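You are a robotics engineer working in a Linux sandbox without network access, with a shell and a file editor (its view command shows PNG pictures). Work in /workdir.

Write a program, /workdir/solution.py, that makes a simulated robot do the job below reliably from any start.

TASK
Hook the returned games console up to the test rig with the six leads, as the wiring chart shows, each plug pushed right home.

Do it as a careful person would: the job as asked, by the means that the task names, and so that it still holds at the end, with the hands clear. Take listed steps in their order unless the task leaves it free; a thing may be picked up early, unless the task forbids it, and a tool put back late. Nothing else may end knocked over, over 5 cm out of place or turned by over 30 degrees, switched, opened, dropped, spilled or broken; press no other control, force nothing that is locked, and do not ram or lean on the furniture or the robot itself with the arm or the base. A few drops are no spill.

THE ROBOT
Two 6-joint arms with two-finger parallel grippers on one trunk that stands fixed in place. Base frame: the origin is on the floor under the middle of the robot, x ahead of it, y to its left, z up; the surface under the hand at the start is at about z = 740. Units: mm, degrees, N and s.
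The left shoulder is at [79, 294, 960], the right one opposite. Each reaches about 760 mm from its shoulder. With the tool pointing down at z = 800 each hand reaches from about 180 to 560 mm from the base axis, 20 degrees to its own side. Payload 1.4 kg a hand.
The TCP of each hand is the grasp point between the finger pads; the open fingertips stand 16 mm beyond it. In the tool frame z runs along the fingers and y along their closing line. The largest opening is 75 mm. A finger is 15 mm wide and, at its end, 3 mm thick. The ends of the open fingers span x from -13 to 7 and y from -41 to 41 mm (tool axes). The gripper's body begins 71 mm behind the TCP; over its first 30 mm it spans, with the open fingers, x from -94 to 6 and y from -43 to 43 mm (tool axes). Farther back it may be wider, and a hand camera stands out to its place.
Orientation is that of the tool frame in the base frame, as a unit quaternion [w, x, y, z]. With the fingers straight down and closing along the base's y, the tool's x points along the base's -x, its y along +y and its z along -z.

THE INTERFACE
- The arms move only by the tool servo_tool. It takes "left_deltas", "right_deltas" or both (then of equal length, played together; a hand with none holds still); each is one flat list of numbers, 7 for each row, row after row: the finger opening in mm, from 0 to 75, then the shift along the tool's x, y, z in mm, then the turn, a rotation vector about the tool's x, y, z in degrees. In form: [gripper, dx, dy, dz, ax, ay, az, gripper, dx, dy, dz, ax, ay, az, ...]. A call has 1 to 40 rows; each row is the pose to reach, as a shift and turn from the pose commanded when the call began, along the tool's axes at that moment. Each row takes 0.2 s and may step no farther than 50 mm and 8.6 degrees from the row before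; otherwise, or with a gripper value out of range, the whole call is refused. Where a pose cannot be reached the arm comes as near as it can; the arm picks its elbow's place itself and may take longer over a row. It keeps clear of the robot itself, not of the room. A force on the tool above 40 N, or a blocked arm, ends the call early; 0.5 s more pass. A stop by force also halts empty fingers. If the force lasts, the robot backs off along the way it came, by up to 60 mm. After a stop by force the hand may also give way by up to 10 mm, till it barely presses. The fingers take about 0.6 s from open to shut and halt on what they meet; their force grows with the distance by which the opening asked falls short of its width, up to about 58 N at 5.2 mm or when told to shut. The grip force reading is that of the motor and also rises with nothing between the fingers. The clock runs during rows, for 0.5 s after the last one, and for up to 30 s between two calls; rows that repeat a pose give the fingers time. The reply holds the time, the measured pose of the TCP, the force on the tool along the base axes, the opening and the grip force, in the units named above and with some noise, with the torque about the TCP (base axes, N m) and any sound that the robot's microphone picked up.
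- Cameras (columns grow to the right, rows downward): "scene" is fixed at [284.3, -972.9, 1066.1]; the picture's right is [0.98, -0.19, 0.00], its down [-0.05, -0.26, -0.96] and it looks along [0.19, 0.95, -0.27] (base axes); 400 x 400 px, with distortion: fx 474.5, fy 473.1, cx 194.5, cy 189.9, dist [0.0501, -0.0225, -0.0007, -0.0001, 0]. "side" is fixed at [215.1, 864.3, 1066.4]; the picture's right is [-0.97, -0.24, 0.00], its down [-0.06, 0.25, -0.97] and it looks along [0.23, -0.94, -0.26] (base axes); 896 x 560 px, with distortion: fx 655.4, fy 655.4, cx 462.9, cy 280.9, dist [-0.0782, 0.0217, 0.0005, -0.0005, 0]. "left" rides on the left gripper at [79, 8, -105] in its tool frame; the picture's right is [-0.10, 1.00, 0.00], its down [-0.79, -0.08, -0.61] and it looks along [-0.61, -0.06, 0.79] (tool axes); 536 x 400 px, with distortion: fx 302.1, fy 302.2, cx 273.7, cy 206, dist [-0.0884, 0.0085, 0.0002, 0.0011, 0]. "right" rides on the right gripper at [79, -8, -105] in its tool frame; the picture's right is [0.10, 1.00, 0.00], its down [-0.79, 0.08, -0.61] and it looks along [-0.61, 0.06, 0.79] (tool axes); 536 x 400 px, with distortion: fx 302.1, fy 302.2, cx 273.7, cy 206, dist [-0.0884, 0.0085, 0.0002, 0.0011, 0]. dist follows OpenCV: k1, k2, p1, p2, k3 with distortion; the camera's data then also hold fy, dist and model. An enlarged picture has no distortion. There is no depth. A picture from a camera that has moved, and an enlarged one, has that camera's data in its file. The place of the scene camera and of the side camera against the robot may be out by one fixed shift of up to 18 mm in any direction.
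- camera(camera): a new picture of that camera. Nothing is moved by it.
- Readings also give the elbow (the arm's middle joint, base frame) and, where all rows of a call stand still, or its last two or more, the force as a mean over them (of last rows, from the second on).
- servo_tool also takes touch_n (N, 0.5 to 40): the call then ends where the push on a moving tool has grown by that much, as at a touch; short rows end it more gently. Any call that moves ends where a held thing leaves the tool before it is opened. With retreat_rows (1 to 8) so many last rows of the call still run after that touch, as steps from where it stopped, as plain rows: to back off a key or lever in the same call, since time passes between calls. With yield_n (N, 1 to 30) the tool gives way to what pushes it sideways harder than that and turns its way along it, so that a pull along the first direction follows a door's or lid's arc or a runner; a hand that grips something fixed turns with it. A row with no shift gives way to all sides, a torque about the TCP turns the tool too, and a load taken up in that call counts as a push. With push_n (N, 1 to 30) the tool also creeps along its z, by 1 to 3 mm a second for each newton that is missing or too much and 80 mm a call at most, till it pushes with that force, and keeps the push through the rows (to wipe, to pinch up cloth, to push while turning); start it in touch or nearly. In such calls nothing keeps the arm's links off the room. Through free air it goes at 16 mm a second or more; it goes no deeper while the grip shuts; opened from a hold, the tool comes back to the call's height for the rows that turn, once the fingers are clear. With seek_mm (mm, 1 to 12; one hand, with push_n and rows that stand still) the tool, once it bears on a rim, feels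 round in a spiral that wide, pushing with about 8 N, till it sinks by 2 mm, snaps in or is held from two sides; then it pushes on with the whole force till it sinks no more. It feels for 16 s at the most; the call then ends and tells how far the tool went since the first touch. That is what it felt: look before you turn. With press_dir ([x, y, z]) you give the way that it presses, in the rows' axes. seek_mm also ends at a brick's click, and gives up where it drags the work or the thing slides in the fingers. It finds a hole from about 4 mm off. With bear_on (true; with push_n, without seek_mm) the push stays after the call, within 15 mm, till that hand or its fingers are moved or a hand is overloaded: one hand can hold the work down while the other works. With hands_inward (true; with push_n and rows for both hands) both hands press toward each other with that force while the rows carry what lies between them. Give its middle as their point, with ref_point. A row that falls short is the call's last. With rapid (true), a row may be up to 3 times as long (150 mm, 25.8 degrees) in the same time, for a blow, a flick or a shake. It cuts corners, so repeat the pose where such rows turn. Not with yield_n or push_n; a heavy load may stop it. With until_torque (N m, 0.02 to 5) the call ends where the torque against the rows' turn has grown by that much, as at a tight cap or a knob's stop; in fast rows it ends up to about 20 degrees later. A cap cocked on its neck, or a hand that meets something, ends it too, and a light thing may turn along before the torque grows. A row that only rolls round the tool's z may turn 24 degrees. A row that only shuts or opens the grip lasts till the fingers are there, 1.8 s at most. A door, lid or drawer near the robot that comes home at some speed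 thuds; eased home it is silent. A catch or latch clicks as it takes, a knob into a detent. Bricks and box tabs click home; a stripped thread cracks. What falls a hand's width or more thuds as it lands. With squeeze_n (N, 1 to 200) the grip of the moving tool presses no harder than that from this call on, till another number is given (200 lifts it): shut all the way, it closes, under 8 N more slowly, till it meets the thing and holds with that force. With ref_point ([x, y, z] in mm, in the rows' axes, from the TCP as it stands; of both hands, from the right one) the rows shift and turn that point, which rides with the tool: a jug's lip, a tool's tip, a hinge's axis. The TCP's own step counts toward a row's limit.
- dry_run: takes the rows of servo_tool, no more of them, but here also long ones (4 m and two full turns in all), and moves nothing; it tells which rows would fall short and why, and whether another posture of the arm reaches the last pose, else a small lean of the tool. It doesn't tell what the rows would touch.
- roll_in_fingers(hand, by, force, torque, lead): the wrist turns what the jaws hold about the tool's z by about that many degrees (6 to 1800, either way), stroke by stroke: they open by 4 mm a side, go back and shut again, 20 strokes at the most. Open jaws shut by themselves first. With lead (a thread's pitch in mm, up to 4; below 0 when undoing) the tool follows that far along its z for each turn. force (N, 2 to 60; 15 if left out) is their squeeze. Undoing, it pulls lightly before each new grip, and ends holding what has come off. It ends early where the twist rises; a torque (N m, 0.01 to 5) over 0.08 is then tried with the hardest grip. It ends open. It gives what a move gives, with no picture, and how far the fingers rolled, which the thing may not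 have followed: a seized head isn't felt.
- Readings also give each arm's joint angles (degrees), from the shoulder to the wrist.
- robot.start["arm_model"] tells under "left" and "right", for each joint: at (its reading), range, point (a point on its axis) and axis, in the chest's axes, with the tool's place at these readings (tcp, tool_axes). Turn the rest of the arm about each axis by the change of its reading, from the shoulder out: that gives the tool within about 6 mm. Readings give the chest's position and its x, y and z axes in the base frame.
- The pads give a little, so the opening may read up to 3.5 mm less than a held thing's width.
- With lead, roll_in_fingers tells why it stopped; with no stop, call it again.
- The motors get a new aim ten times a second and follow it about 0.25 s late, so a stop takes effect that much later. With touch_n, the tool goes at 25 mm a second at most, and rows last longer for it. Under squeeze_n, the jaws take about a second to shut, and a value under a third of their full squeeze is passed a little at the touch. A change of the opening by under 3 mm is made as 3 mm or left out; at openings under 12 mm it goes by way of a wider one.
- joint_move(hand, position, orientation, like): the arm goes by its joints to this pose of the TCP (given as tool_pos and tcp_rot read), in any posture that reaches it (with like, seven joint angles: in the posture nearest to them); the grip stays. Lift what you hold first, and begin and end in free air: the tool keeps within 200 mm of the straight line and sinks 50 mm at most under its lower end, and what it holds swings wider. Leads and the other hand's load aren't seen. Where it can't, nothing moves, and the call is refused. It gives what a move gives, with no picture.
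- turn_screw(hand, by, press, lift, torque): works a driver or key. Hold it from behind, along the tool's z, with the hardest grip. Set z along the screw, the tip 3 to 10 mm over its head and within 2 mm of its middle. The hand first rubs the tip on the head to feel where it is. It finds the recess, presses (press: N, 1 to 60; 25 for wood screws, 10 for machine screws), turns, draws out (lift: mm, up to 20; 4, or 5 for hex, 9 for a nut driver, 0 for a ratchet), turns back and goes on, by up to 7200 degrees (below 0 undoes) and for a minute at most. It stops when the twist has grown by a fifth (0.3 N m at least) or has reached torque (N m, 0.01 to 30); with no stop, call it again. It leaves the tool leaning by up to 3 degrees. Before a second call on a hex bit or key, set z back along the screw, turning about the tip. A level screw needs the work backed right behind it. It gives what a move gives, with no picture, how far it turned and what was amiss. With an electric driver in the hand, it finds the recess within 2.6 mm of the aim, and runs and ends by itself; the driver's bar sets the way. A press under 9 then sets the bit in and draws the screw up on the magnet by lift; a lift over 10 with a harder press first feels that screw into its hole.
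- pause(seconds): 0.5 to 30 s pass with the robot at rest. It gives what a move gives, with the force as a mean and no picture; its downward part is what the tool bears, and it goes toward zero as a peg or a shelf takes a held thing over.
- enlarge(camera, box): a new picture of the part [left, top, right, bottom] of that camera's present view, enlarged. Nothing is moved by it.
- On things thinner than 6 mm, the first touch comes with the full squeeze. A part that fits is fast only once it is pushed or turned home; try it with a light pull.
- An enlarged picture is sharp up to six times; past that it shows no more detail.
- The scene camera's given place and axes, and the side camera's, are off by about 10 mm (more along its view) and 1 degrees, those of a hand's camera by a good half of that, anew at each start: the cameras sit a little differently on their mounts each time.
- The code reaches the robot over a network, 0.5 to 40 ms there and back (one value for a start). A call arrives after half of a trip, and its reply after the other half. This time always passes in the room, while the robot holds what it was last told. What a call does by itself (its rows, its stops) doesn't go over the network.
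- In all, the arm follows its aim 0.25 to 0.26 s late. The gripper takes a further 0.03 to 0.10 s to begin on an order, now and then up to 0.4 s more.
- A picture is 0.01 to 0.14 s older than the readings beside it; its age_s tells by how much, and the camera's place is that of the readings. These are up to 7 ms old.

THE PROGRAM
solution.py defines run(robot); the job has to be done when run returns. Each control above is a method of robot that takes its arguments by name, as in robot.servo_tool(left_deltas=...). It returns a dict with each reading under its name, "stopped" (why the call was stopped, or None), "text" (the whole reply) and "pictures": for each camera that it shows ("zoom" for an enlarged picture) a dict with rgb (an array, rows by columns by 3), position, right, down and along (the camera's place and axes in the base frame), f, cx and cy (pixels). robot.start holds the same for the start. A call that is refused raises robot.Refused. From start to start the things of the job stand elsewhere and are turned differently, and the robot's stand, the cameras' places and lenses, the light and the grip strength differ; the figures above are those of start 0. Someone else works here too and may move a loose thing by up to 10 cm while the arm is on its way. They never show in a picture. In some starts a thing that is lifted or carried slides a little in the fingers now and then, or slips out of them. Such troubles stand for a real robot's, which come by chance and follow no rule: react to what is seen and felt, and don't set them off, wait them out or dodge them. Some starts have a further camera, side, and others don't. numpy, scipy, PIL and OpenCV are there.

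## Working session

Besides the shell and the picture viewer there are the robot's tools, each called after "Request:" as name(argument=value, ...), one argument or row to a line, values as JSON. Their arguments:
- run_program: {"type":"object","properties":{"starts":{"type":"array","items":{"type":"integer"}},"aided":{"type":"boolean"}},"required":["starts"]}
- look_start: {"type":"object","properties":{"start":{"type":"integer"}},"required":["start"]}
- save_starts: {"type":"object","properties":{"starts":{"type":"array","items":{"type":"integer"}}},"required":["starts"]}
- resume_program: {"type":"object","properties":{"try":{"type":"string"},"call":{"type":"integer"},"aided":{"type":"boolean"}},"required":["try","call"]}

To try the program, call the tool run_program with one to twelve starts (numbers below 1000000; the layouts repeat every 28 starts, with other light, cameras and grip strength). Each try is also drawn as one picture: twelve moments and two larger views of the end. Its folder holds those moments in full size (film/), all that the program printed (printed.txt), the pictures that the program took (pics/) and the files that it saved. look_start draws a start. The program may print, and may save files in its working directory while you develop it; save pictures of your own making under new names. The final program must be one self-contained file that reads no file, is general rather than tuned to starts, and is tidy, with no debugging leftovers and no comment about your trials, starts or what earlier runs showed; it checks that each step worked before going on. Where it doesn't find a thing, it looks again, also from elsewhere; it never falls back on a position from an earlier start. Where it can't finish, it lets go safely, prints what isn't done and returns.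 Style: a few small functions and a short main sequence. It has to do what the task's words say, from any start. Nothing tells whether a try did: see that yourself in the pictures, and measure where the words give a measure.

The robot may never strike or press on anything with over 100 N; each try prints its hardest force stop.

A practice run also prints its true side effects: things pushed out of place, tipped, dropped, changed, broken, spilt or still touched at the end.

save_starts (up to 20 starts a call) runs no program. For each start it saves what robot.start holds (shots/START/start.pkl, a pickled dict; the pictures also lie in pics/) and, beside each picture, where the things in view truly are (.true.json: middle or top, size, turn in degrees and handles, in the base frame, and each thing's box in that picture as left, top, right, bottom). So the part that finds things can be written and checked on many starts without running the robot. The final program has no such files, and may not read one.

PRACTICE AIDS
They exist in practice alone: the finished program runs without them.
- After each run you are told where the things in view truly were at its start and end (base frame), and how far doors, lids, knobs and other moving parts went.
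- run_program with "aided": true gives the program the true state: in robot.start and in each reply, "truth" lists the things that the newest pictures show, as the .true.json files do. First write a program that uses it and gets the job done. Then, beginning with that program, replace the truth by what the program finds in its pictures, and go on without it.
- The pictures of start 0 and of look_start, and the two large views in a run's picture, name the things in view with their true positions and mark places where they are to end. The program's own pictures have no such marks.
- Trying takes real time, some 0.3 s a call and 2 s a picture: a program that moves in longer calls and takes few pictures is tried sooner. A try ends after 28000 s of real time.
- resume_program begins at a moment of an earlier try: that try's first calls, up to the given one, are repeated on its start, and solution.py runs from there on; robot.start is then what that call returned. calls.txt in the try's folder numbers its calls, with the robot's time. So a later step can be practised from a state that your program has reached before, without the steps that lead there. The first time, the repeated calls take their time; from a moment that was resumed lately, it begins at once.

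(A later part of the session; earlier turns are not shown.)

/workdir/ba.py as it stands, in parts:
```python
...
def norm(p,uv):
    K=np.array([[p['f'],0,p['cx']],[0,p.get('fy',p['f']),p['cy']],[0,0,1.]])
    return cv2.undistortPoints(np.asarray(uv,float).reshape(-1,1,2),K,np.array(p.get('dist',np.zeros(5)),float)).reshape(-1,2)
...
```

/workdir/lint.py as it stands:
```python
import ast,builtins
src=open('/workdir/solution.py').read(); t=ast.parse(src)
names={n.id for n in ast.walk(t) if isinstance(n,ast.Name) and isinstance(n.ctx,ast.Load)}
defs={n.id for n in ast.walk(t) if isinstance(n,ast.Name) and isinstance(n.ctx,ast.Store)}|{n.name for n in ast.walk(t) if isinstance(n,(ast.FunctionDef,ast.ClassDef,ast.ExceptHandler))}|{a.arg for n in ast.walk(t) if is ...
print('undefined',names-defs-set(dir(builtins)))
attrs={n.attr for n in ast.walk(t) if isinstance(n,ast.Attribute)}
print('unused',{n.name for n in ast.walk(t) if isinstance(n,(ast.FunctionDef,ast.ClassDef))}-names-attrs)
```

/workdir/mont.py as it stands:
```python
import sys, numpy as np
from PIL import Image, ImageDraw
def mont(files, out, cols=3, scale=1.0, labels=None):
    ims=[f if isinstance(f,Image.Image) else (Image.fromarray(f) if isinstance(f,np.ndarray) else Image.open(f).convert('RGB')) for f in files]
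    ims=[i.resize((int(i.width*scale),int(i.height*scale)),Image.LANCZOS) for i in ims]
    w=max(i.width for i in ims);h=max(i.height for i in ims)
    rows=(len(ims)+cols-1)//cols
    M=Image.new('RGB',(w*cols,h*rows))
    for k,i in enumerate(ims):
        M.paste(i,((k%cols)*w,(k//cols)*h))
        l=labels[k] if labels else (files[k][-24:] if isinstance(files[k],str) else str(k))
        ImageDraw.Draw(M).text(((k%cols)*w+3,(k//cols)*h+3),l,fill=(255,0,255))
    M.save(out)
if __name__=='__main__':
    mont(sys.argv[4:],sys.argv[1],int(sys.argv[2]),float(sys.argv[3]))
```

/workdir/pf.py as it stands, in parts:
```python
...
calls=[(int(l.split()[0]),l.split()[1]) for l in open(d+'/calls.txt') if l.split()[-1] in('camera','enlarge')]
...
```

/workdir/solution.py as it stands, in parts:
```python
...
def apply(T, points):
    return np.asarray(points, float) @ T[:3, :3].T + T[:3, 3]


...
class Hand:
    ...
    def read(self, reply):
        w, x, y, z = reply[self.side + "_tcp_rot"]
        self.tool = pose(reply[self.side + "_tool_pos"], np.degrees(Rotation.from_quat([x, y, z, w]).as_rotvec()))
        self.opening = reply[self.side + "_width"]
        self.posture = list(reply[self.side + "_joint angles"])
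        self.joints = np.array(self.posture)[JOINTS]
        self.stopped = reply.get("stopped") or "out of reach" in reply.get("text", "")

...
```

```bash
cd /workdir && cat pf.py; ls runs/054_start337/pics | grep png | wc -l; python3 - <<'E'
import re
for s in (337,347):
    L=[l.split() for l in open(f'runs/054_start{s}/calls.txt')]
    out=[];t0=0
    for l in L:
        n,t,k=int(l[0]),float(l[1]),l[3]
        out.append((n,k,t-t0)); t0=t
    txt=' '.join((f'[{n}]' if n%10==0 else '')+({'servo_tool':f'{d:.1f}','camera':'C','enlarge':'Z','joint_move':'J'}[k]) for n,k,d in out[:420])
    print(s,txt,'\n')
E
```

```text
"""pf.py run.start cols scale calls : pictures of a try without a record"""
import sys,glob,numpy as np,cv2,json
from mont import mont
r,s=sys.argv[1].split('.'); d=f'runs/{int(r):03d}_start{s}'
fs=sorted([f for f in glob.glob(d+'/pics/*.png') if '/000_' not in f],key=lambda f:int(f.split('/')[-1].split('_')[0]))
calls=[(int(l.split()[0]),l.split()[1]) for l in open(d+'/calls.txt') if l.split()[-1] in('camera','enlarge')]
assert len(fs)==len(calls),(len(fs),len(calls))
ims=[];lab=[]
for n in eval('['+sys.argv[4]+']'):
    k=max(i for i,c in enumerate(calls) if c[0]<=n); im=cv2.imread(fs[k])[::-1,::-1,::-1]; j=json.load(open(fs[k][:-3]+'json'))
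    ims.append(cv2.resize((255*(im/255)**.8).astype(np.uint8),(536,400),interpolation=cv2.INTER_AREA)); lab.append(f"{calls[k]} {np.int32(j['position'])}")
mont(ims,'tmp/a.png',int(sys.argv[2]),float(sys.argv[3]),lab)
429
337 J 2.2 J 1.4 1.4 C 1.3 C 1.3 [10]C 1.5 C 2.7 C 3.5 C 1.3 C 1.3 [20]C 1.0 C 1.3 C 1.3 C 0.9 C 1.3 [30]C 1.3 C 2.5 1.4 C 1.4 C 1.4 C [40]2.0 C 2.6 C 3.6 C 1.3 C 1.3 C [50]0.9 C 1.4 C 1.4 C 1.0 C 1.4 C [60]1.4 C 2.2 13.7 C Z 2.1 C Z 2.0 [70]C 1.4 C 1.4 C 1.0 C 1.4 C 1.4 [80]C 0.9 C 1.3 C 1.3 C 5.0 C Z [90]4.0 Z 3.0 Z 1.3 1.2 1.5 1.4 3.3 2.8 [100]Z C 3.6 C 3.5 C 3.9 C Z 1.1 [110]2.7 2.8 C 3.4 2.7 2.9 C 4.2 C Z [120]2.1 C 2.5 0.8 1.4 1.3 1.5 C Z 2.3 [130]C Z 2.0 C 1.4 C 1.4 C 1.0 C [140]1.4 C 1.4 C 1.0 C 1.3 C 1.3 C [150]3.6 C Z 3.8 Z 2.9 Z 1.1 1.0 1.5 [160]1.4 2.1 2.8 Z C 3.7 C 3.4 C 4.3 [170]C Z 1.0 2.8 2.8 C 3.4 2.7 2.8 2.7 [180]C 4.2 C Z 2.0 2.1 2.0 C Z 2.0 [190]C 2.4 1.1 1.3 1.4 1.8 C Z 2.2 C [200]Z 2.2 2.9 C Z 2.0 C Z 1.9 C [210]1.3 C 1.4 C 0.9 C 1.3 C 1.4 C [220]1.0 C 1.4 C 1.4 C 3.5 C Z 3.7 [230]Z 2.9 Z 1.1 1.0 1.5 1.4 2.7 2.8 Z [240]C 3.5 C 3.4 2.8 C 4.0 C Z 1.0 [250]2.7 C 4.1 C Z 2.0 C 2.6 0.7 1.4 [260]1.3 1.5 C Z 2.3 C Z 2.4 C 1.4 [270]C 1.4 C 1.0 C 1.4 C 1.4 C 1.1 [280]C 1.4 C 1.4 C 3.6 C Z 3.7 Z [290]2.9 Z 1.1 0.9 1.6 1.3 3.0 2.7 Z C [300]3.5 C 3.2 C 4.2 C Z 1.0 2.7 2.8 [310]2.7 C 3.1 C 3.9 C Z 2.0 2.0 2.0 [320]C Z 2.1 C 2.3 0.9 1.4 1.3 1.8 C [330]Z 2.2 C Z 2.6 2.5 C Z 2.3 C [340]Z 1.9 C 1.4 C 1.4 C 0.9 C 1.4 [350]C 1.3 C 0.9 C 1.3 C 1.3 C 5.6 [360]C Z 3.6 Z 2.9 Z 1.1 0.9 1.6 1.3 [370]3.2 2.7 Z C 3.4 C 3.3 C 3.3 C [380]4.1 C Z 1.0 2.8 C 3.3 2.7 2.8 C [390]4.1 C Z 2.0 2.0 1.9 C Z 2.0 C [400]2.4 0.9 1.4 1.3 1.2 C Z 2.5 C Z [410]1.9 C 1.4 C 1.4 C 1.0 C 1.4 C [420]1.4 

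347 J 1.8 J 1.5 1.3 C 1.3 C 1.4 [10]C 1.5 C 5.6 C 27.4 C 1.3 C 1.3 [20]C 0.9 C 1.4 C 1.3 C 1.0 C 1.4 [30]C 1.3 C 2.5 1.4 C 1.5 C 1.3 C [40]2.0 C 2.7 C 27.7 C 1.4 C 1.3 C [50]0.9 C 1.6 C 1.3 C 1.0 C 1.3 C [60]1.3 C 2.5 13.2 C Z 3.7 Z 3.8 Z [70]2.5 1.0 1.5 2.1 1.6 1.7 2.9 2.6 C Z [80]2.3 C Z 1.9 C 1.4 C 1.3 C 0.9 [90]C 1.4 C 1.3 C 1.0 C 1.3 C 1.4 [100]C 6.2 C Z 3.7 Z 1.3 0.9 C Z [110]3.6 Z 3.7 2.9 Z 2.8 1.1 1.5 2.7 1.4 [120]1.7 2.9 C Z 2.4 C Z 1.9 C 1.3 [130]C 1.3 C 0.9 C 1.3 C 1.3 C 1.0 [140]C 1.3 C 1.3 C 6.0 C Z 5.7 Z [150]4.8 2.9 Z 1.1 0.9 1.5 1.3 3.0 2.7 Z [160]C 3.4 C 3.3 C 4.1 C Z 1.0 2.7 [170]C 4.1 C Z 2.0 C 2.4 0.9 1.3 1.3 [180]2.2 C Z 2.5 C Z 2.1 C 1.4 C [190]1.3 C 0.9 C 1.4 C 1.3 C 0.9 C [200]1.3 C 1.3 C 5.3 C Z 3.7 Z 2.9 [210]Z 1.1 0.9 1.5 1.3 2.5 2.8 Z C 3.4 [220]C 3.2 C 3.1 2.8 C 4.0 C Z 1.0 [230]2.7 2.8 C 3.1 C 4.0 C Z 2.0 C [240]2.3 0.9 1.3 1.4 1.4 C Z 2.5 C Z [250]1.7 2.9 C Z 2.0 C Z 1.9 C 1.4 [260]C 1.3 C 0.9 C 1.4 C 1.3 C 1.1 [270]C 1.5 C 1.3 C 3.7 C Z 3.6 Z [280]2.8 Z 1.1 0.9 1.5 1.3 3.0 2.7 Z C [290]3.3 C 3.2 C 4.0 C Z 1.0 2.7 2.8 [300]2.7 2.7 C 3.2 2.8 2.7 2.7 C 3.2 C [310]3.3 2.7 2.7 2.8 C 4.1 C Z 2.1 C [320]2.5 0.9 1.1 1.3 1.5 C Z 2.2 C Z [330]2.4 C 1.4 C 1.4 C 0.9 C 1.4 C [340]1.3 C 0.9 C 1.4 C 1.3 C 3.8 C [350]Z 3.6 Z 2.9 Z 1.3 0.9 1.5 1.3 3.1 [360]2.8 Z C 3.3 C 3.2 C 4.1 C Z [370]1.0 2.7 2.8 C 3.0 2.7 C 3.0 2.7 2.7 [380]2.7 C 4.0 C Z 2.0 2.0 2.0 C Z [390]2.0 C 2.3 0.9 1.4 1.3 1.7 C Z 2.3 [400]C Z 2.3 2.5 C Z 2.0 C Z 2.0 [410]C 1.3 C 1.3 C 1.0 C 1.3 C 1.3 [420]C 
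```

```bash
cd /workdir && cat mk.sh; ls src; grep -n "DEV" src/* | cut -c1-220 | head -60
```

```text
cat src/[a-y]_*.py > core.py
if [ "$1" = final ]; then cat core.py src/z_main.py | grep -v '# DEV$' > solution.py; exit; fi
cat core.py ${1:-src/z_main.py} harness.py > solution.py
if [ -n "$2" ]; then echo "REPLAY=('/workdir/runs/$2',$3)" >> solution.py; fi
python3 -m py_compile solution.py
a_head.py
b_view.py
c_face.py
d_plug.py
d_spot.py
e_hand.py
f_find.py
g_pick.py
h_dock.py
z_main.py
src/e_hand.py:48:        if reply.get('heard'): say('  HEARD', control, reply['heard'])  # DEV
src/e_hand.py:68:        self.force = np.array(reply[self.side + "_wrist_force"])  # DEV
src/e_hand.py:73:        self.reply = reply  # DEV
src/e_hand.py:119:                say('  STOP', self.reply['stopped'], [l for l in self.reply['text'].split('\n') if 'out of reach' in l])  # DEV
src/e_hand.py:165:            say('   line', miss, self.lag - self.drive)  # DEV
src/e_hand.py:220:        say('camera roll', -np.degrees(skew / spread), self.mount[:3, 3] - self.told_mount[:3, 3])  # DEV
src/f_find.py:66:        say(name, 'face', offset(np.eye(4), seen), count)  # DEV
src/f_find.py:114:    say(lead.name, [(round(float(s), 2), *np.r_[p[:2, 3], heading(p)].astype(int).tolist()) for s, p in found[:4]])  # DEV
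src/g_pick.py:53:        PX.info[id(hold)] = int(roll + lean), yaw, tilt  # DEV
src/g_pick.py:56:            say('  hold', back, PX.info[id(hold)], room)  # DEV
src/g_pick.py:105:        say('  rolled', share, offset(level(seen), other[0]), other[1])  # DEV
src/g_pick.py:107:    say('  plug', seen[:3, 3], heading(seen), int(roll_of(seen)), offset(plug, seen), share)  # DEV
src/g_pick.py:121:        say('  tail', rear, len(near), front)  # DEV
src/g_pick.py:139:        say('  down', depth, miss @ goal[:3, 1], miss[2])  # DEV
src/g_pick.py:153:    say('  width', hand.opening - lead.body[1])  # DEV
src/g_pick.py:185:    say('  flat', int(roll_of(plug)), share, leaning)  # DEV
src/h_dock.py:47:        say('  plan', self.socket.label, self.tilt, self.roll)  # DEV
src/h_dock.py:73:        say('  face', offset(self.frame(view), seen), count)  # DEV
src/h_dock.py:91:            say('  held', offset(view.tool @ held, plug), share, 'w', hand.opening - self.lead.body[1])  # DEV
src/h_dock.py:115:                say('  INSPECT', dock.socket.label, dock.state, 'empty', hole[2])  # DEV
src/h_dock.py:120:            say('  INSPECT', dock.socket.label, dock.state, offset(home, plug), share, 'hole', hole and round(float(hole[2]), 2))  # DEV
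src/h_dock.py:129:    say('  INSPECT', dock.socket.label, dock.state, 'UNKNOWN')  # DEV
src/h_dock.py:151:        say('  at', dock.where(), truth_near(dock))  # DEV
src/h_dock.py:161:    say('  TOUCH', dock.lead.name, dock.where(), truth_near(dock))  # DEV
src/h_dock.py:180:    say('  PECK', (y, z), dock.where(), truth_near(dock))  # DEV
src/h_dock.py:200:            say('  shove', force, rock.argmax(), dock.where(), hand.snapped, truth_near(dock))  # DEV
src/h_dock.py:204:        say('  PUSH', force, dock.where(), hand.snapped, truth_near(dock))  # DEV
src/h_dock.py:254:        say('  before pull', dock.where(), hand.opening - dock.lead.body[1], truth_near(dock))  # DEV
src/h_dock.py:258:        say('  after pull', dock.where(), hand.opening - dock.lead.body[1], truth_near(dock))  # DEV
src/h_dock.py:278:    say('  DONE', dock.state == HOME, dock.state, dock.where())  # DEV
src/h_dock.py:283:def truth_near(dock):  # DEV
src/h_dock.py:284:    found = plugs_true(dock.hand.robot.last, dock.lead.name)  # DEV
src/h_dock.py:285:    return [np.r_[c, (y + 180) % 360 - 180, t or 0] for c, y, t in found if np.linalg.norm(c - dock.hand.tool[:3, 3]) < 60]  # DEV
src/z_main.py:22:    say('  ends', spans, job.hand.strain(dragged @ hold_on(job.lead)), job.hand.strain(outer @ hold_on(job.lead)))  # DEV
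src/z_main.py:41:    say('== DRAW', job.lead.name, tool[:2, 3])  # DEV
src/z_main.py:50:    say('  draw', tool[:2, 3], way, hand.opening)  # DEV
src/z_main.py:63:            say('  try', job.lead.name, plug[:2, 3], heading(plug))  # DEV
src/z_main.py:101:    say('  PULL', lead.name, grip_spot(lead, plug)[:2], grip_spot(lead, place)[:2], int(heading(place) - heading(plug)), clearance(job.taken, grip_spot(lead, plug)), clearance(job.taken, grip_spot(lead,
src/z_main.py:110:    say('==', job.lead.name, dock.socket.label, plug[:2, 3], heading(plug))  # DEV
src/z_main.py:112:        say('CROWDED covered')  # DEV
src/z_main.py:119:        say('CROWDED', sys.exc_info()[1])  # DEV
src/z_main.py:133:            say('== again PULL', dock.socket.label, depth)  # DEV
src/z_main.py:137:            say('== again', dock.socket.label, depth)  # DEV
src/z_main.py:208:    say('under', [(a.name, b.name) for a, b in under])  # DEV
src/z_main.py:210:    say('order', [lead.name for lead in order], [(a.name, b.name, int(costs[a, b])) for a, b in itertools.combinations(order, 2) if costs[a, b] > 150])  # DEV
src/z_main.py:222:                say('== room', job.lead.name, plug[:2, 3])  # DEV
src/z_main.py:241:            say('seated', sum(dock.state == HOME for dock in docks))  # DEV
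```

```bash
cd /workdir && grep -n "def plugs_true" -A14 harness.py; grep -n "^STIFFNESS\|^FRICTION" solution.py; cat > tmp/probe.py <<'E'
import numpy as np
from scipy.spatial.transform import Rotation
def run(robot):
    side='left'
    def show(tag,r):
        c=robot.camera(camera=side)
        p=np.array(c[side+'_tool_pos'])
        out=[]
        for t in c.get('truth',[]):
            m=t.get('middle')
            if m is not None and 'plug' in str(t.get('name',t.get('thing',''))) and np.linalg.norm(np.array(m)-p)<60: out.append({k:v for k,v in t.items() if k not in('box','size')})
        print(tag,'tool',p,'F',c[side+'_wrist_force'],'w',c[side+'_width'],'heard',r.get('heard'),r.get('stopped'),out)
        return c
    c=show('start',robot.start)
    def move(dx,grip=0):
        w,x,y,z=c[side+'_tcp_rot']; d=Rotation.from_quat([x,y,z,w]).inv().apply([dx,0,0])
        return robot.servo_tool(**{side+'_deltas':[grip,*map(float,d),0,0,0]*3})
    total=0
    for k in range(8):
        r=move(5); total+=5; c=show(f'push {total}',r)
        if r['stopped'] or abs(c[side+'_wrist_force'][0])>32: break
    r=move(-total); c=show('back',r)
    for k in range(6):
        r=move(-4); c=show(f'pull {4*k+4}',r)
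        if 'pop' in str(r.get('heard')): break
E
cp tmp/probe.py solution.py
```

```text
63:def plugs_true(reply, name):
64-    t = reply.get('truth'); t = t['things'] if isinstance(t, dict) else t or []
65-    return [(np.array(x['centre']), x.get('yaw', 0) + 90, x.get('tilt')) for x in t if x['name'] == name + ' plug']
66-def run(robot):
67-    global PX
68-    PX = Proxy(robot, globals().get('REPLAY'))
69-    try: _main(PX)
70-    except SystemExit: pass
71-    except Exception: print(traceback.format_exc())
72-_say = say
73-_LOG = []
74-def say(*a):
75-    line = '[%d %.0fs] ' % (PX.n, PX.t) + ' '.join(str(round(float(x), 2)) if isinstance(x, (float, np.floating)) else str(x) for x in a)
76-    line = ' '.join(line.replace('array(', '').replace('np.float64', '').split()).replace('[ ', '[')
77-    _LOG.append(line)
533:FRICTION = np.array([0.26, 0.95, 0.55, 0.35, 0.4, 0.33])  # how far each joint trails its aim
536:STIFFNESS = np.array([80, 80, 80, 10, 10, 10])  # N m to the radian
```

```bash
cd /workdir && python3 - <<'E'
s=open('tmp/probe.py').read()
a=s.index("        for t in c.get('truth'"); b=s.index("        print(tag")
s=s[:a]+"""        t=c.get('truth'); t=t['things'] if isinstance(t,dict) else t or []
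        out=[(x['name'],x['centre'],x.get('yaw'),x.get('tilt')) for x in t if 'plug' in x['name'] and np.linalg.norm(np.array(x['centre'])-p)<60]
"""+s[b:]
open('tmp/probe.py','w').write(s)
E
cp tmp/probe.py solution.py; python3 -m py_compile solution.py
```

```text
(no output)
```

Request:
resume_program(
  try="runs/054_start337",
  call=325,
  aided=true,
)

```text
start 337: the program crashed; ended at 398 s after 1 calls; force stops 0; side effects: rig green lead a is still touched; picture: runs/055_start337/film.png
truly, at the start (base frame, mm): black lead middle [390.0, 245.0, 742.0]; black plug middle [398.0, 453.0, 746.0], turned -3.0 degrees; black plug middle [380.0, 36.0, 746.0], turned -180.0 degrees; red lead middle [493.0, 202.0, 742.0]; red plug middle [499.0, 409.0, 746.0], turned -2.0 degrees; red plug middle [487.0, -5.0, 746.0], turned 178.0 degrees; green lead middle [392.0, 175.0, 744.0]; green plug middle [358.0, 339.0, 746.0], turned 10.0 degrees; green plug middle [429.0, 11.0, 746.0], turned -168.0 degrees; white lead middle [352.0, -210.0, 742.0]; white plug middle [345.0, -47.0, 745.0], turned 3.0 degrees; white plug middle [359.0, -374.0, 745.0], turned -177.0 degrees; blue lead middle [483.0, -342.0, 742.0]; blue plug middle [471.0, -134.0, 745.0], turned 3.0 degrees; blue plug middle [494.0, -550.0, 745.0], turned -177.0 degrees; yellow lead middle [395.0, -248.0, 742.0]
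truly, at the end (base frame, mm): black lead middle [390.0, 245.0, 742.0]; black plug middle [398.0, 453.0, 746.0], turned -3.0 degrees; black plug middle [380.0, 36.0, 746.0], turned -180.0 degrees; red lead middle [423.0, 142.0, 757.0]; red plug middle [517.0, 262.0, 774.0], turned -89.0 degrees; red plug middle [519.0, 27.0, 774.0], turned -91.0 degrees; green lead middle [447.0, 85.0, 766.0]; green plug middle [521.0, 187.0, 774.0], turned -90.0 degrees; green plug middle [524.0, -19.0, 774.0], turned -91.0 degrees; white lead middle [352.0, -210.0, 742.0]; white plug middle [345.0, -47.0, 745.0], turned 3.0 degrees; white plug middle [359.0, -374.0, 745.0], turned -177.0 degrees; blue lead middle [483.0, -342.0, 742.0]; blue plug middle [471.0, -134.0, 745.0], turned 3.0 degrees; blue plug middle [494.0, -550.0, 745.0], turned -177.0 degrees; yellow lead middle [395.0, -248.0, 742.0]
Traceback (most recent call last):
  File "solution.py", line 13, in run
    c=show('start',robot.start)
  File "solution.py", line 7, in show
    p=np.array(c[side+'_tool_pos'])
               ~^^^^^^^^^^^^^^^^^^
KeyError: 'left_tool_pos'
```

```bash
cd /workdir && python3 - <<'E'
s=open('tmp/probe.py').read()
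s=s.replace("        c=robot.camera(camera=side)\n","        cam=robot.camera(camera=side); c=r\n").replace("t=c.get('truth')","t=cam.get('truth')")
s=s.replace("c=show('start',robot.start)","c=show('start',robot.pause(seconds=0.5))")
open('tmp/probe.py','w').write(s)
E
cp tmp/probe.py solution.py; python3 -m py_compile solution.py
```

```text
(no output)
```

Request:
resume_program(
  try="runs/054_start337",
  call=325,
  aided=true,
)

```text
start 337: the program ran to its end; ended at 417 s after 32 calls; force stops 0; side effects: rig green lead a is still touched; picture: runs/056_start337/film.png
truly, at the start (base frame, mm): black lead middle [390.0, 245.0, 742.0]; black plug middle [398.0, 453.0, 746.0], turned -3.0 degrees; black plug middle [380.0, 36.0, 746.0], turned -180.0 degrees; red lead middle [493.0, 202.0, 742.0]; red plug middle [499.0, 409.0, 746.0], turned -2.0 degrees; red plug middle [487.0, -5.0, 746.0], turned 178.0 degrees; green lead middle [392.0, 175.0, 744.0]; green plug middle [358.0, 339.0, 746.0], turned 10.0 degrees; green plug middle [429.0, 11.0, 746.0], turned -168.0 degrees; white lead middle [352.0, -210.0, 742.0]; white plug middle [345.0, -47.0, 745.0], turned 3.0 degrees; white plug middle [359.0, -374.0, 745.0], turned -177.0 degrees; blue lead middle [483.0, -342.0, 742.0]; blue plug middle [471.0, -134.0, 745.0], turned 3.0 degrees; blue plug middle [494.0, -550.0, 745.0], turned -177.0 degrees; yellow lead middle [395.0, -248.0, 742.0]
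truly, at the end (base frame, mm): black lead middle [390.0, 245.0, 742.0]; black plug middle [398.0, 453.0, 746.0], turned -3.0 degrees; black plug middle [380.0, 36.0, 746.0], turned -180.0 degrees; red lead middle [423.0, 142.0, 757.0]; red plug middle [517.0, 262.0, 774.0], turned -89.0 degrees; red plug middle [519.0, 27.0, 774.0], turned -91.0 degrees; green lead middle [447.0, 85.0, 763.0]; green plug middle [521.0, 187.0, 773.0], turned -90.0 degrees; white lead middle [352.0, -210.0, 742.0]; white plug middle [345.0, -47.0, 745.0], turned 3.0 degrees; white plug middle [359.0, -374.0, 745.0], turned -177.0 degrees; blue lead middle [483.0, -342.0, 742.0]; blue plug middle [471.0, -134.0, 745.0], turned 3.0 degrees; blue plug middle [494.0, -550.0, 745.0], turned -177.0 degrees; yellow lead middle [395.0, -248.0, 742.0]; yellow plug middle [385.0, -36.0, 747.0], turned 3.0 degrees
start tool [513.1 186.5 785.2] F [1.3, -0.3, -0.3] w 11.1 heard None None [('green plug', [521.0, 187.0, 774.0], -90.0, 89)]
push 5 tool [513.3 187.1 785.2] F [-4.2, 0.3, -1.0] w 11.1 heard None None [('green plug', [521.0, 187.0, 774.0], -90.0, 89)]
push 10 tool [513.7 187.3 785.7] F [-6.3, 2.2, 0.0] w 11.1 heard None None [('green plug', [521.0, 187.0, 775.0], -90.0, 88)]
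push 15 tool [513.8 187.3 786. ] F [-8.1, 0.8, 0.3] w 11.1 heard None None [('green plug', [521.0, 187.0, 775.0], -90.0, 87)]
push 20 tool [514.1 187.4 786.2] F [-9.0, 0.8, 1.5] w 11.1 heard None None [('green plug', [521.0, 187.0, 775.0], -90.0, 87)]
push 25 tool [514.8 187.7 786.5] F [-11.3, 0.0, 0.9] w 11.1 heard None None [('green plug', [521.0, 187.0, 775.0], -90.0, 87)]
push 30 tool [515.1 187.8 786.6] F [-11.3, 0.7, 2.2] w 11.1 heard None None [('green plug', [521.0, 187.0, 775.0], -90.0, 87)]
push 35 tool [515.4 187.7 786.3] F [-15.9, 2.7, 3.1] w 11.1 heard None None [('green plug', [521.0, 187.0, 775.0], -90.0, 87)]
push 40 tool [515.4 187.8 786.7] F [-17.7, 2.0, 3.4] w 11.1 heard None None [('green plug', [521.0, 187.0, 775.0], -90.0, 87)]
back tool [512.5 186.  784.1] F [6.8, -1.6, 0.1] w 11.1 heard None None [('green plug', [521.0, 187.0, 773.0], -90.0, 93)]
pull 4 tool [512.2 185.6 783.8] F [6.2, -1.9, 0.3] w 11.1 heard None None [('green plug', [521.0, 187.0, 773.0], -90.0, 93)]
pull 8 tool [511.7 185.3 783.6] F [5.3, -1.3, 0.0] w 11.1 heard None None [('green plug', [521.0, 187.0, 773.0], -90.0, 93)]
pull 12 tool [511.4 185.  783.5] F [6.3, -1.1, 0.2] w 11.1 heard None None [('green plug', [521.0, 187.0, 773.0], -90.0, 93)]
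pull 16 tool [511.2 184.9 783.5] F [6.5, -0.8, -2.6] w 11.1 heard None None [('green plug', [521.0, 187.0, 773.0], -90.0, 93)]
pull 20 tool [511.  184.7 783.3] F [8.0, -0.4, -2.2] w 11.1 heard None None [('green plug', [521.0, 187.0, 773.0], -90.0, 93)]
pull 24 tool [510.8 184.6 783.2] F [9.7, -1.7, -3.3] w 11.1 heard None None [('green plug', [521.0, 187.0, 773.0], -90.0, 93)]
```

```bash
cd /workdir && python3 - <<'E'
s=open('tmp/probe.py').read()
s=s.replace("r=move(5); total+=5;","d=30 if k==0 else 9; r=move(d); total+=d;").replace(">32: break",">35: break")
s=s.replace("r=move(-total); c=show('back',r)","move(-total/2); r=move(-total/2); c=show('back',r)")
s=s.replace("for k in range(6):","for k in range(9):").replace("move(-4); c=show(f'pull {4*k+4}',r)","move(-10); c=show(f'pull {10*k+10}',r)")
open('tmp/probe.py','w').write(s)
E
cp tmp/probe.py solution.py; python3 -m py_compile solution.py
```

```text
(no output)
```

Request:
resume_program(
  try="runs/054_start337",
  call=325,
  aided=true,
)

```text
start 337: the program ran to its end; ended at 422 s after 39 calls; force stops 0; side effects: rig green lead a is still touched; picture: runs/057_start337/film.png
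truly, at the start (base frame, mm): black lead middle [390.0, 245.0, 742.0]; black plug middle [398.0, 453.0, 746.0], turned -3.0 degrees; black plug middle [380.0, 36.0, 746.0], turned -180.0 degrees; red lead middle [493.0, 202.0, 742.0]; red plug middle [499.0, 409.0, 746.0], turned -2.0 degrees; red plug middle [487.0, -5.0, 746.0], turned 178.0 degrees; green lead middle [392.0, 175.0, 744.0]; green plug middle [358.0, 339.0, 746.0], turned 10.0 degrees; green plug middle [429.0, 11.0, 746.0], turned -168.0 degrees; white lead middle [352.0, -210.0, 742.0]; white plug middle [345.0, -47.0, 745.0], turned 3.0 degrees; white plug middle [359.0, -374.0, 745.0], turned -177.0 degrees; blue lead middle [483.0, -342.0, 742.0]; blue plug middle [471.0, -134.0, 745.0], turned 3.0 degrees; blue plug middle [494.0, -550.0, 745.0], turned -177.0 degrees; yellow lead middle [395.0, -248.0, 742.0]
truly, at the end (base frame, mm): black lead middle [390.0, 245.0, 742.0]; black plug middle [398.0, 453.0, 746.0], turned -3.0 degrees; black plug middle [380.0, 36.0, 746.0], turned -180.0 degrees; red lead middle [423.0, 141.0, 757.0]; red plug middle [517.0, 262.0, 774.0], turned -89.0 degrees; red plug middle [518.0, 27.0, 773.0], turned -91.0 degrees; green lead middle [447.0, 84.0, 766.0]; green plug middle [521.0, 187.0, 775.0], turned -88.0 degrees; white lead middle [352.0, -210.0, 742.0]; white plug middle [345.0, -47.0, 745.0], turned 3.0 degrees; white plug middle [359.0, -374.0, 745.0], turned -177.0 degrees; blue lead middle [483.0, -342.0, 742.0]; blue plug middle [471.0, -134.0, 745.0], turned 3.0 degrees; blue plug middle [494.0, -550.0, 745.0], turned -177.0 degrees; yellow lead middle [395.0, -248.0, 742.0]; yellow plug middle [385.0, -36.0, 747.0], turned 3.0 degrees
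start tool [513.1 186.5 785.2] F [1.3, -0.3, -0.3] w 11.1 heard None None [('green plug', [521.0, 187.0, 774.0], -90.0, 89)]
push 30 tool [515.  187.6 786.4] F [-11.6, 0.6, 2.1] w 11.1 heard None None [('green plug', [522.0, 187.0, 775.0], -90.0, 87)]
push 39 tool [515.4 187.9 786.8] F [-16.8, 3.1, 3.4] w 11.1 heard None None [('green plug', [521.0, 187.0, 775.0], -90.0, 87)]
push 48 tool [514.9 188.  787.7] F [-18.6, 1.8, 3.7] w 11.1 heard None None [('green plug', [521.0, 187.0, 775.0], -90.0, 87)]
push 57 tool [515.1 188.3 788.9] F [-20.5, 2.8, 5.3] w 11.1 heard None None [('green plug', [521.0, 187.0, 775.0], -90.0, 87)]
push 66 tool [515.  188.5 789.8] F [-21.9, 2.1, 5.3] w 11.1 heard None None [('green plug', [521.0, 187.0, 775.0], -90.0, 87)]
push 75 tool [514.9 188.5 790.8] F [-23.0, 1.2, 3.6] w 11.1 heard None None [('green plug', [521.0, 187.0, 775.0], -91.0, 87)]
push 84 tool [514.9 188.7 791.8] F [-24.1, 2.1, 4.5] w 10.7 heard None None [('green plug', [521.0, 187.0, 775.0], -91.0, 87)]
push 93 tool [515.  188.7 792.9] F [-24.7, 2.0, 4.2] w 10.7 heard None None [('green plug', [521.0, 188.0, 775.0], -91.0, 87)]
back tool [507.9 186.3 786.6] F [-0.9, -0.6, 10.8] w 10.7 heard None None [('green plug', [521.0, 187.0, 773.0], -91.0, 93)]
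pull 10 tool [506.9 185.8 786.3] F [0.7, -1.2, 9.8] w 10.7 heard None None [('green plug', [521.0, 187.0, 773.0], -90.0, 93)]
pull 20 tool [506.  185.1 785.8] F [0.6, -0.3, 8.1] w 10.7 heard None None [('green plug', [521.0, 187.0, 773.0], -90.0, 93)]
pull 30 tool [505.5 184.8 785.8] F [2.6, 0.1, 5.9] w 10.7 heard None None [('green plug', [521.0, 187.0, 773.0], -90.0, 93)]
pull 40 tool [504.7 184.3 785.4] F [3.9, -0.5, 4.5] w 10.7 heard None None [('green plug', [521.0, 187.0, 773.0], -90.0, 93)]
pull 50 tool [504.  183.7 785.3] F [7.4, -0.7, 1.3] w 10.7 heard None None [('green plug', [521.0, 187.0, 773.0], -89.0, 93)]
pull 60 tool [502.4 183.8 784.8] F [10.9, 0.7, -3.3] w 10.7 heard None None [('green plug', [521.0, 187.0, 773.0], -89.0, 93)]
pull 70 tool [501.1 183.3 784.7] F [13.3, 0.4, -5.5] w 10.7 heard None None [('green plug', [521.0, 187.0, 773.0], -89.0, 92)]
pull 80 tool [500.1 182.9 786.2] F [16.3, -1.0, -9.6] w 10.7 heard None None [('green plug', [521.0, 187.0, 774.0], -88.0, 89)]
pull 90 tool [499.3 182.6 786.7] F [20.5, -1.7, -13.5] w 10.7 heard None None [('green plug', [521.0, 187.0, 775.0], -88.0, 88)]
```

```bash
cd /workdir && cp sol054_final.py solution.py && cmp solution.py runs/054_start347/solution.py && echo same && python3 lint.py
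```

```text
same
undefined set()
unused {'__init__'}
```

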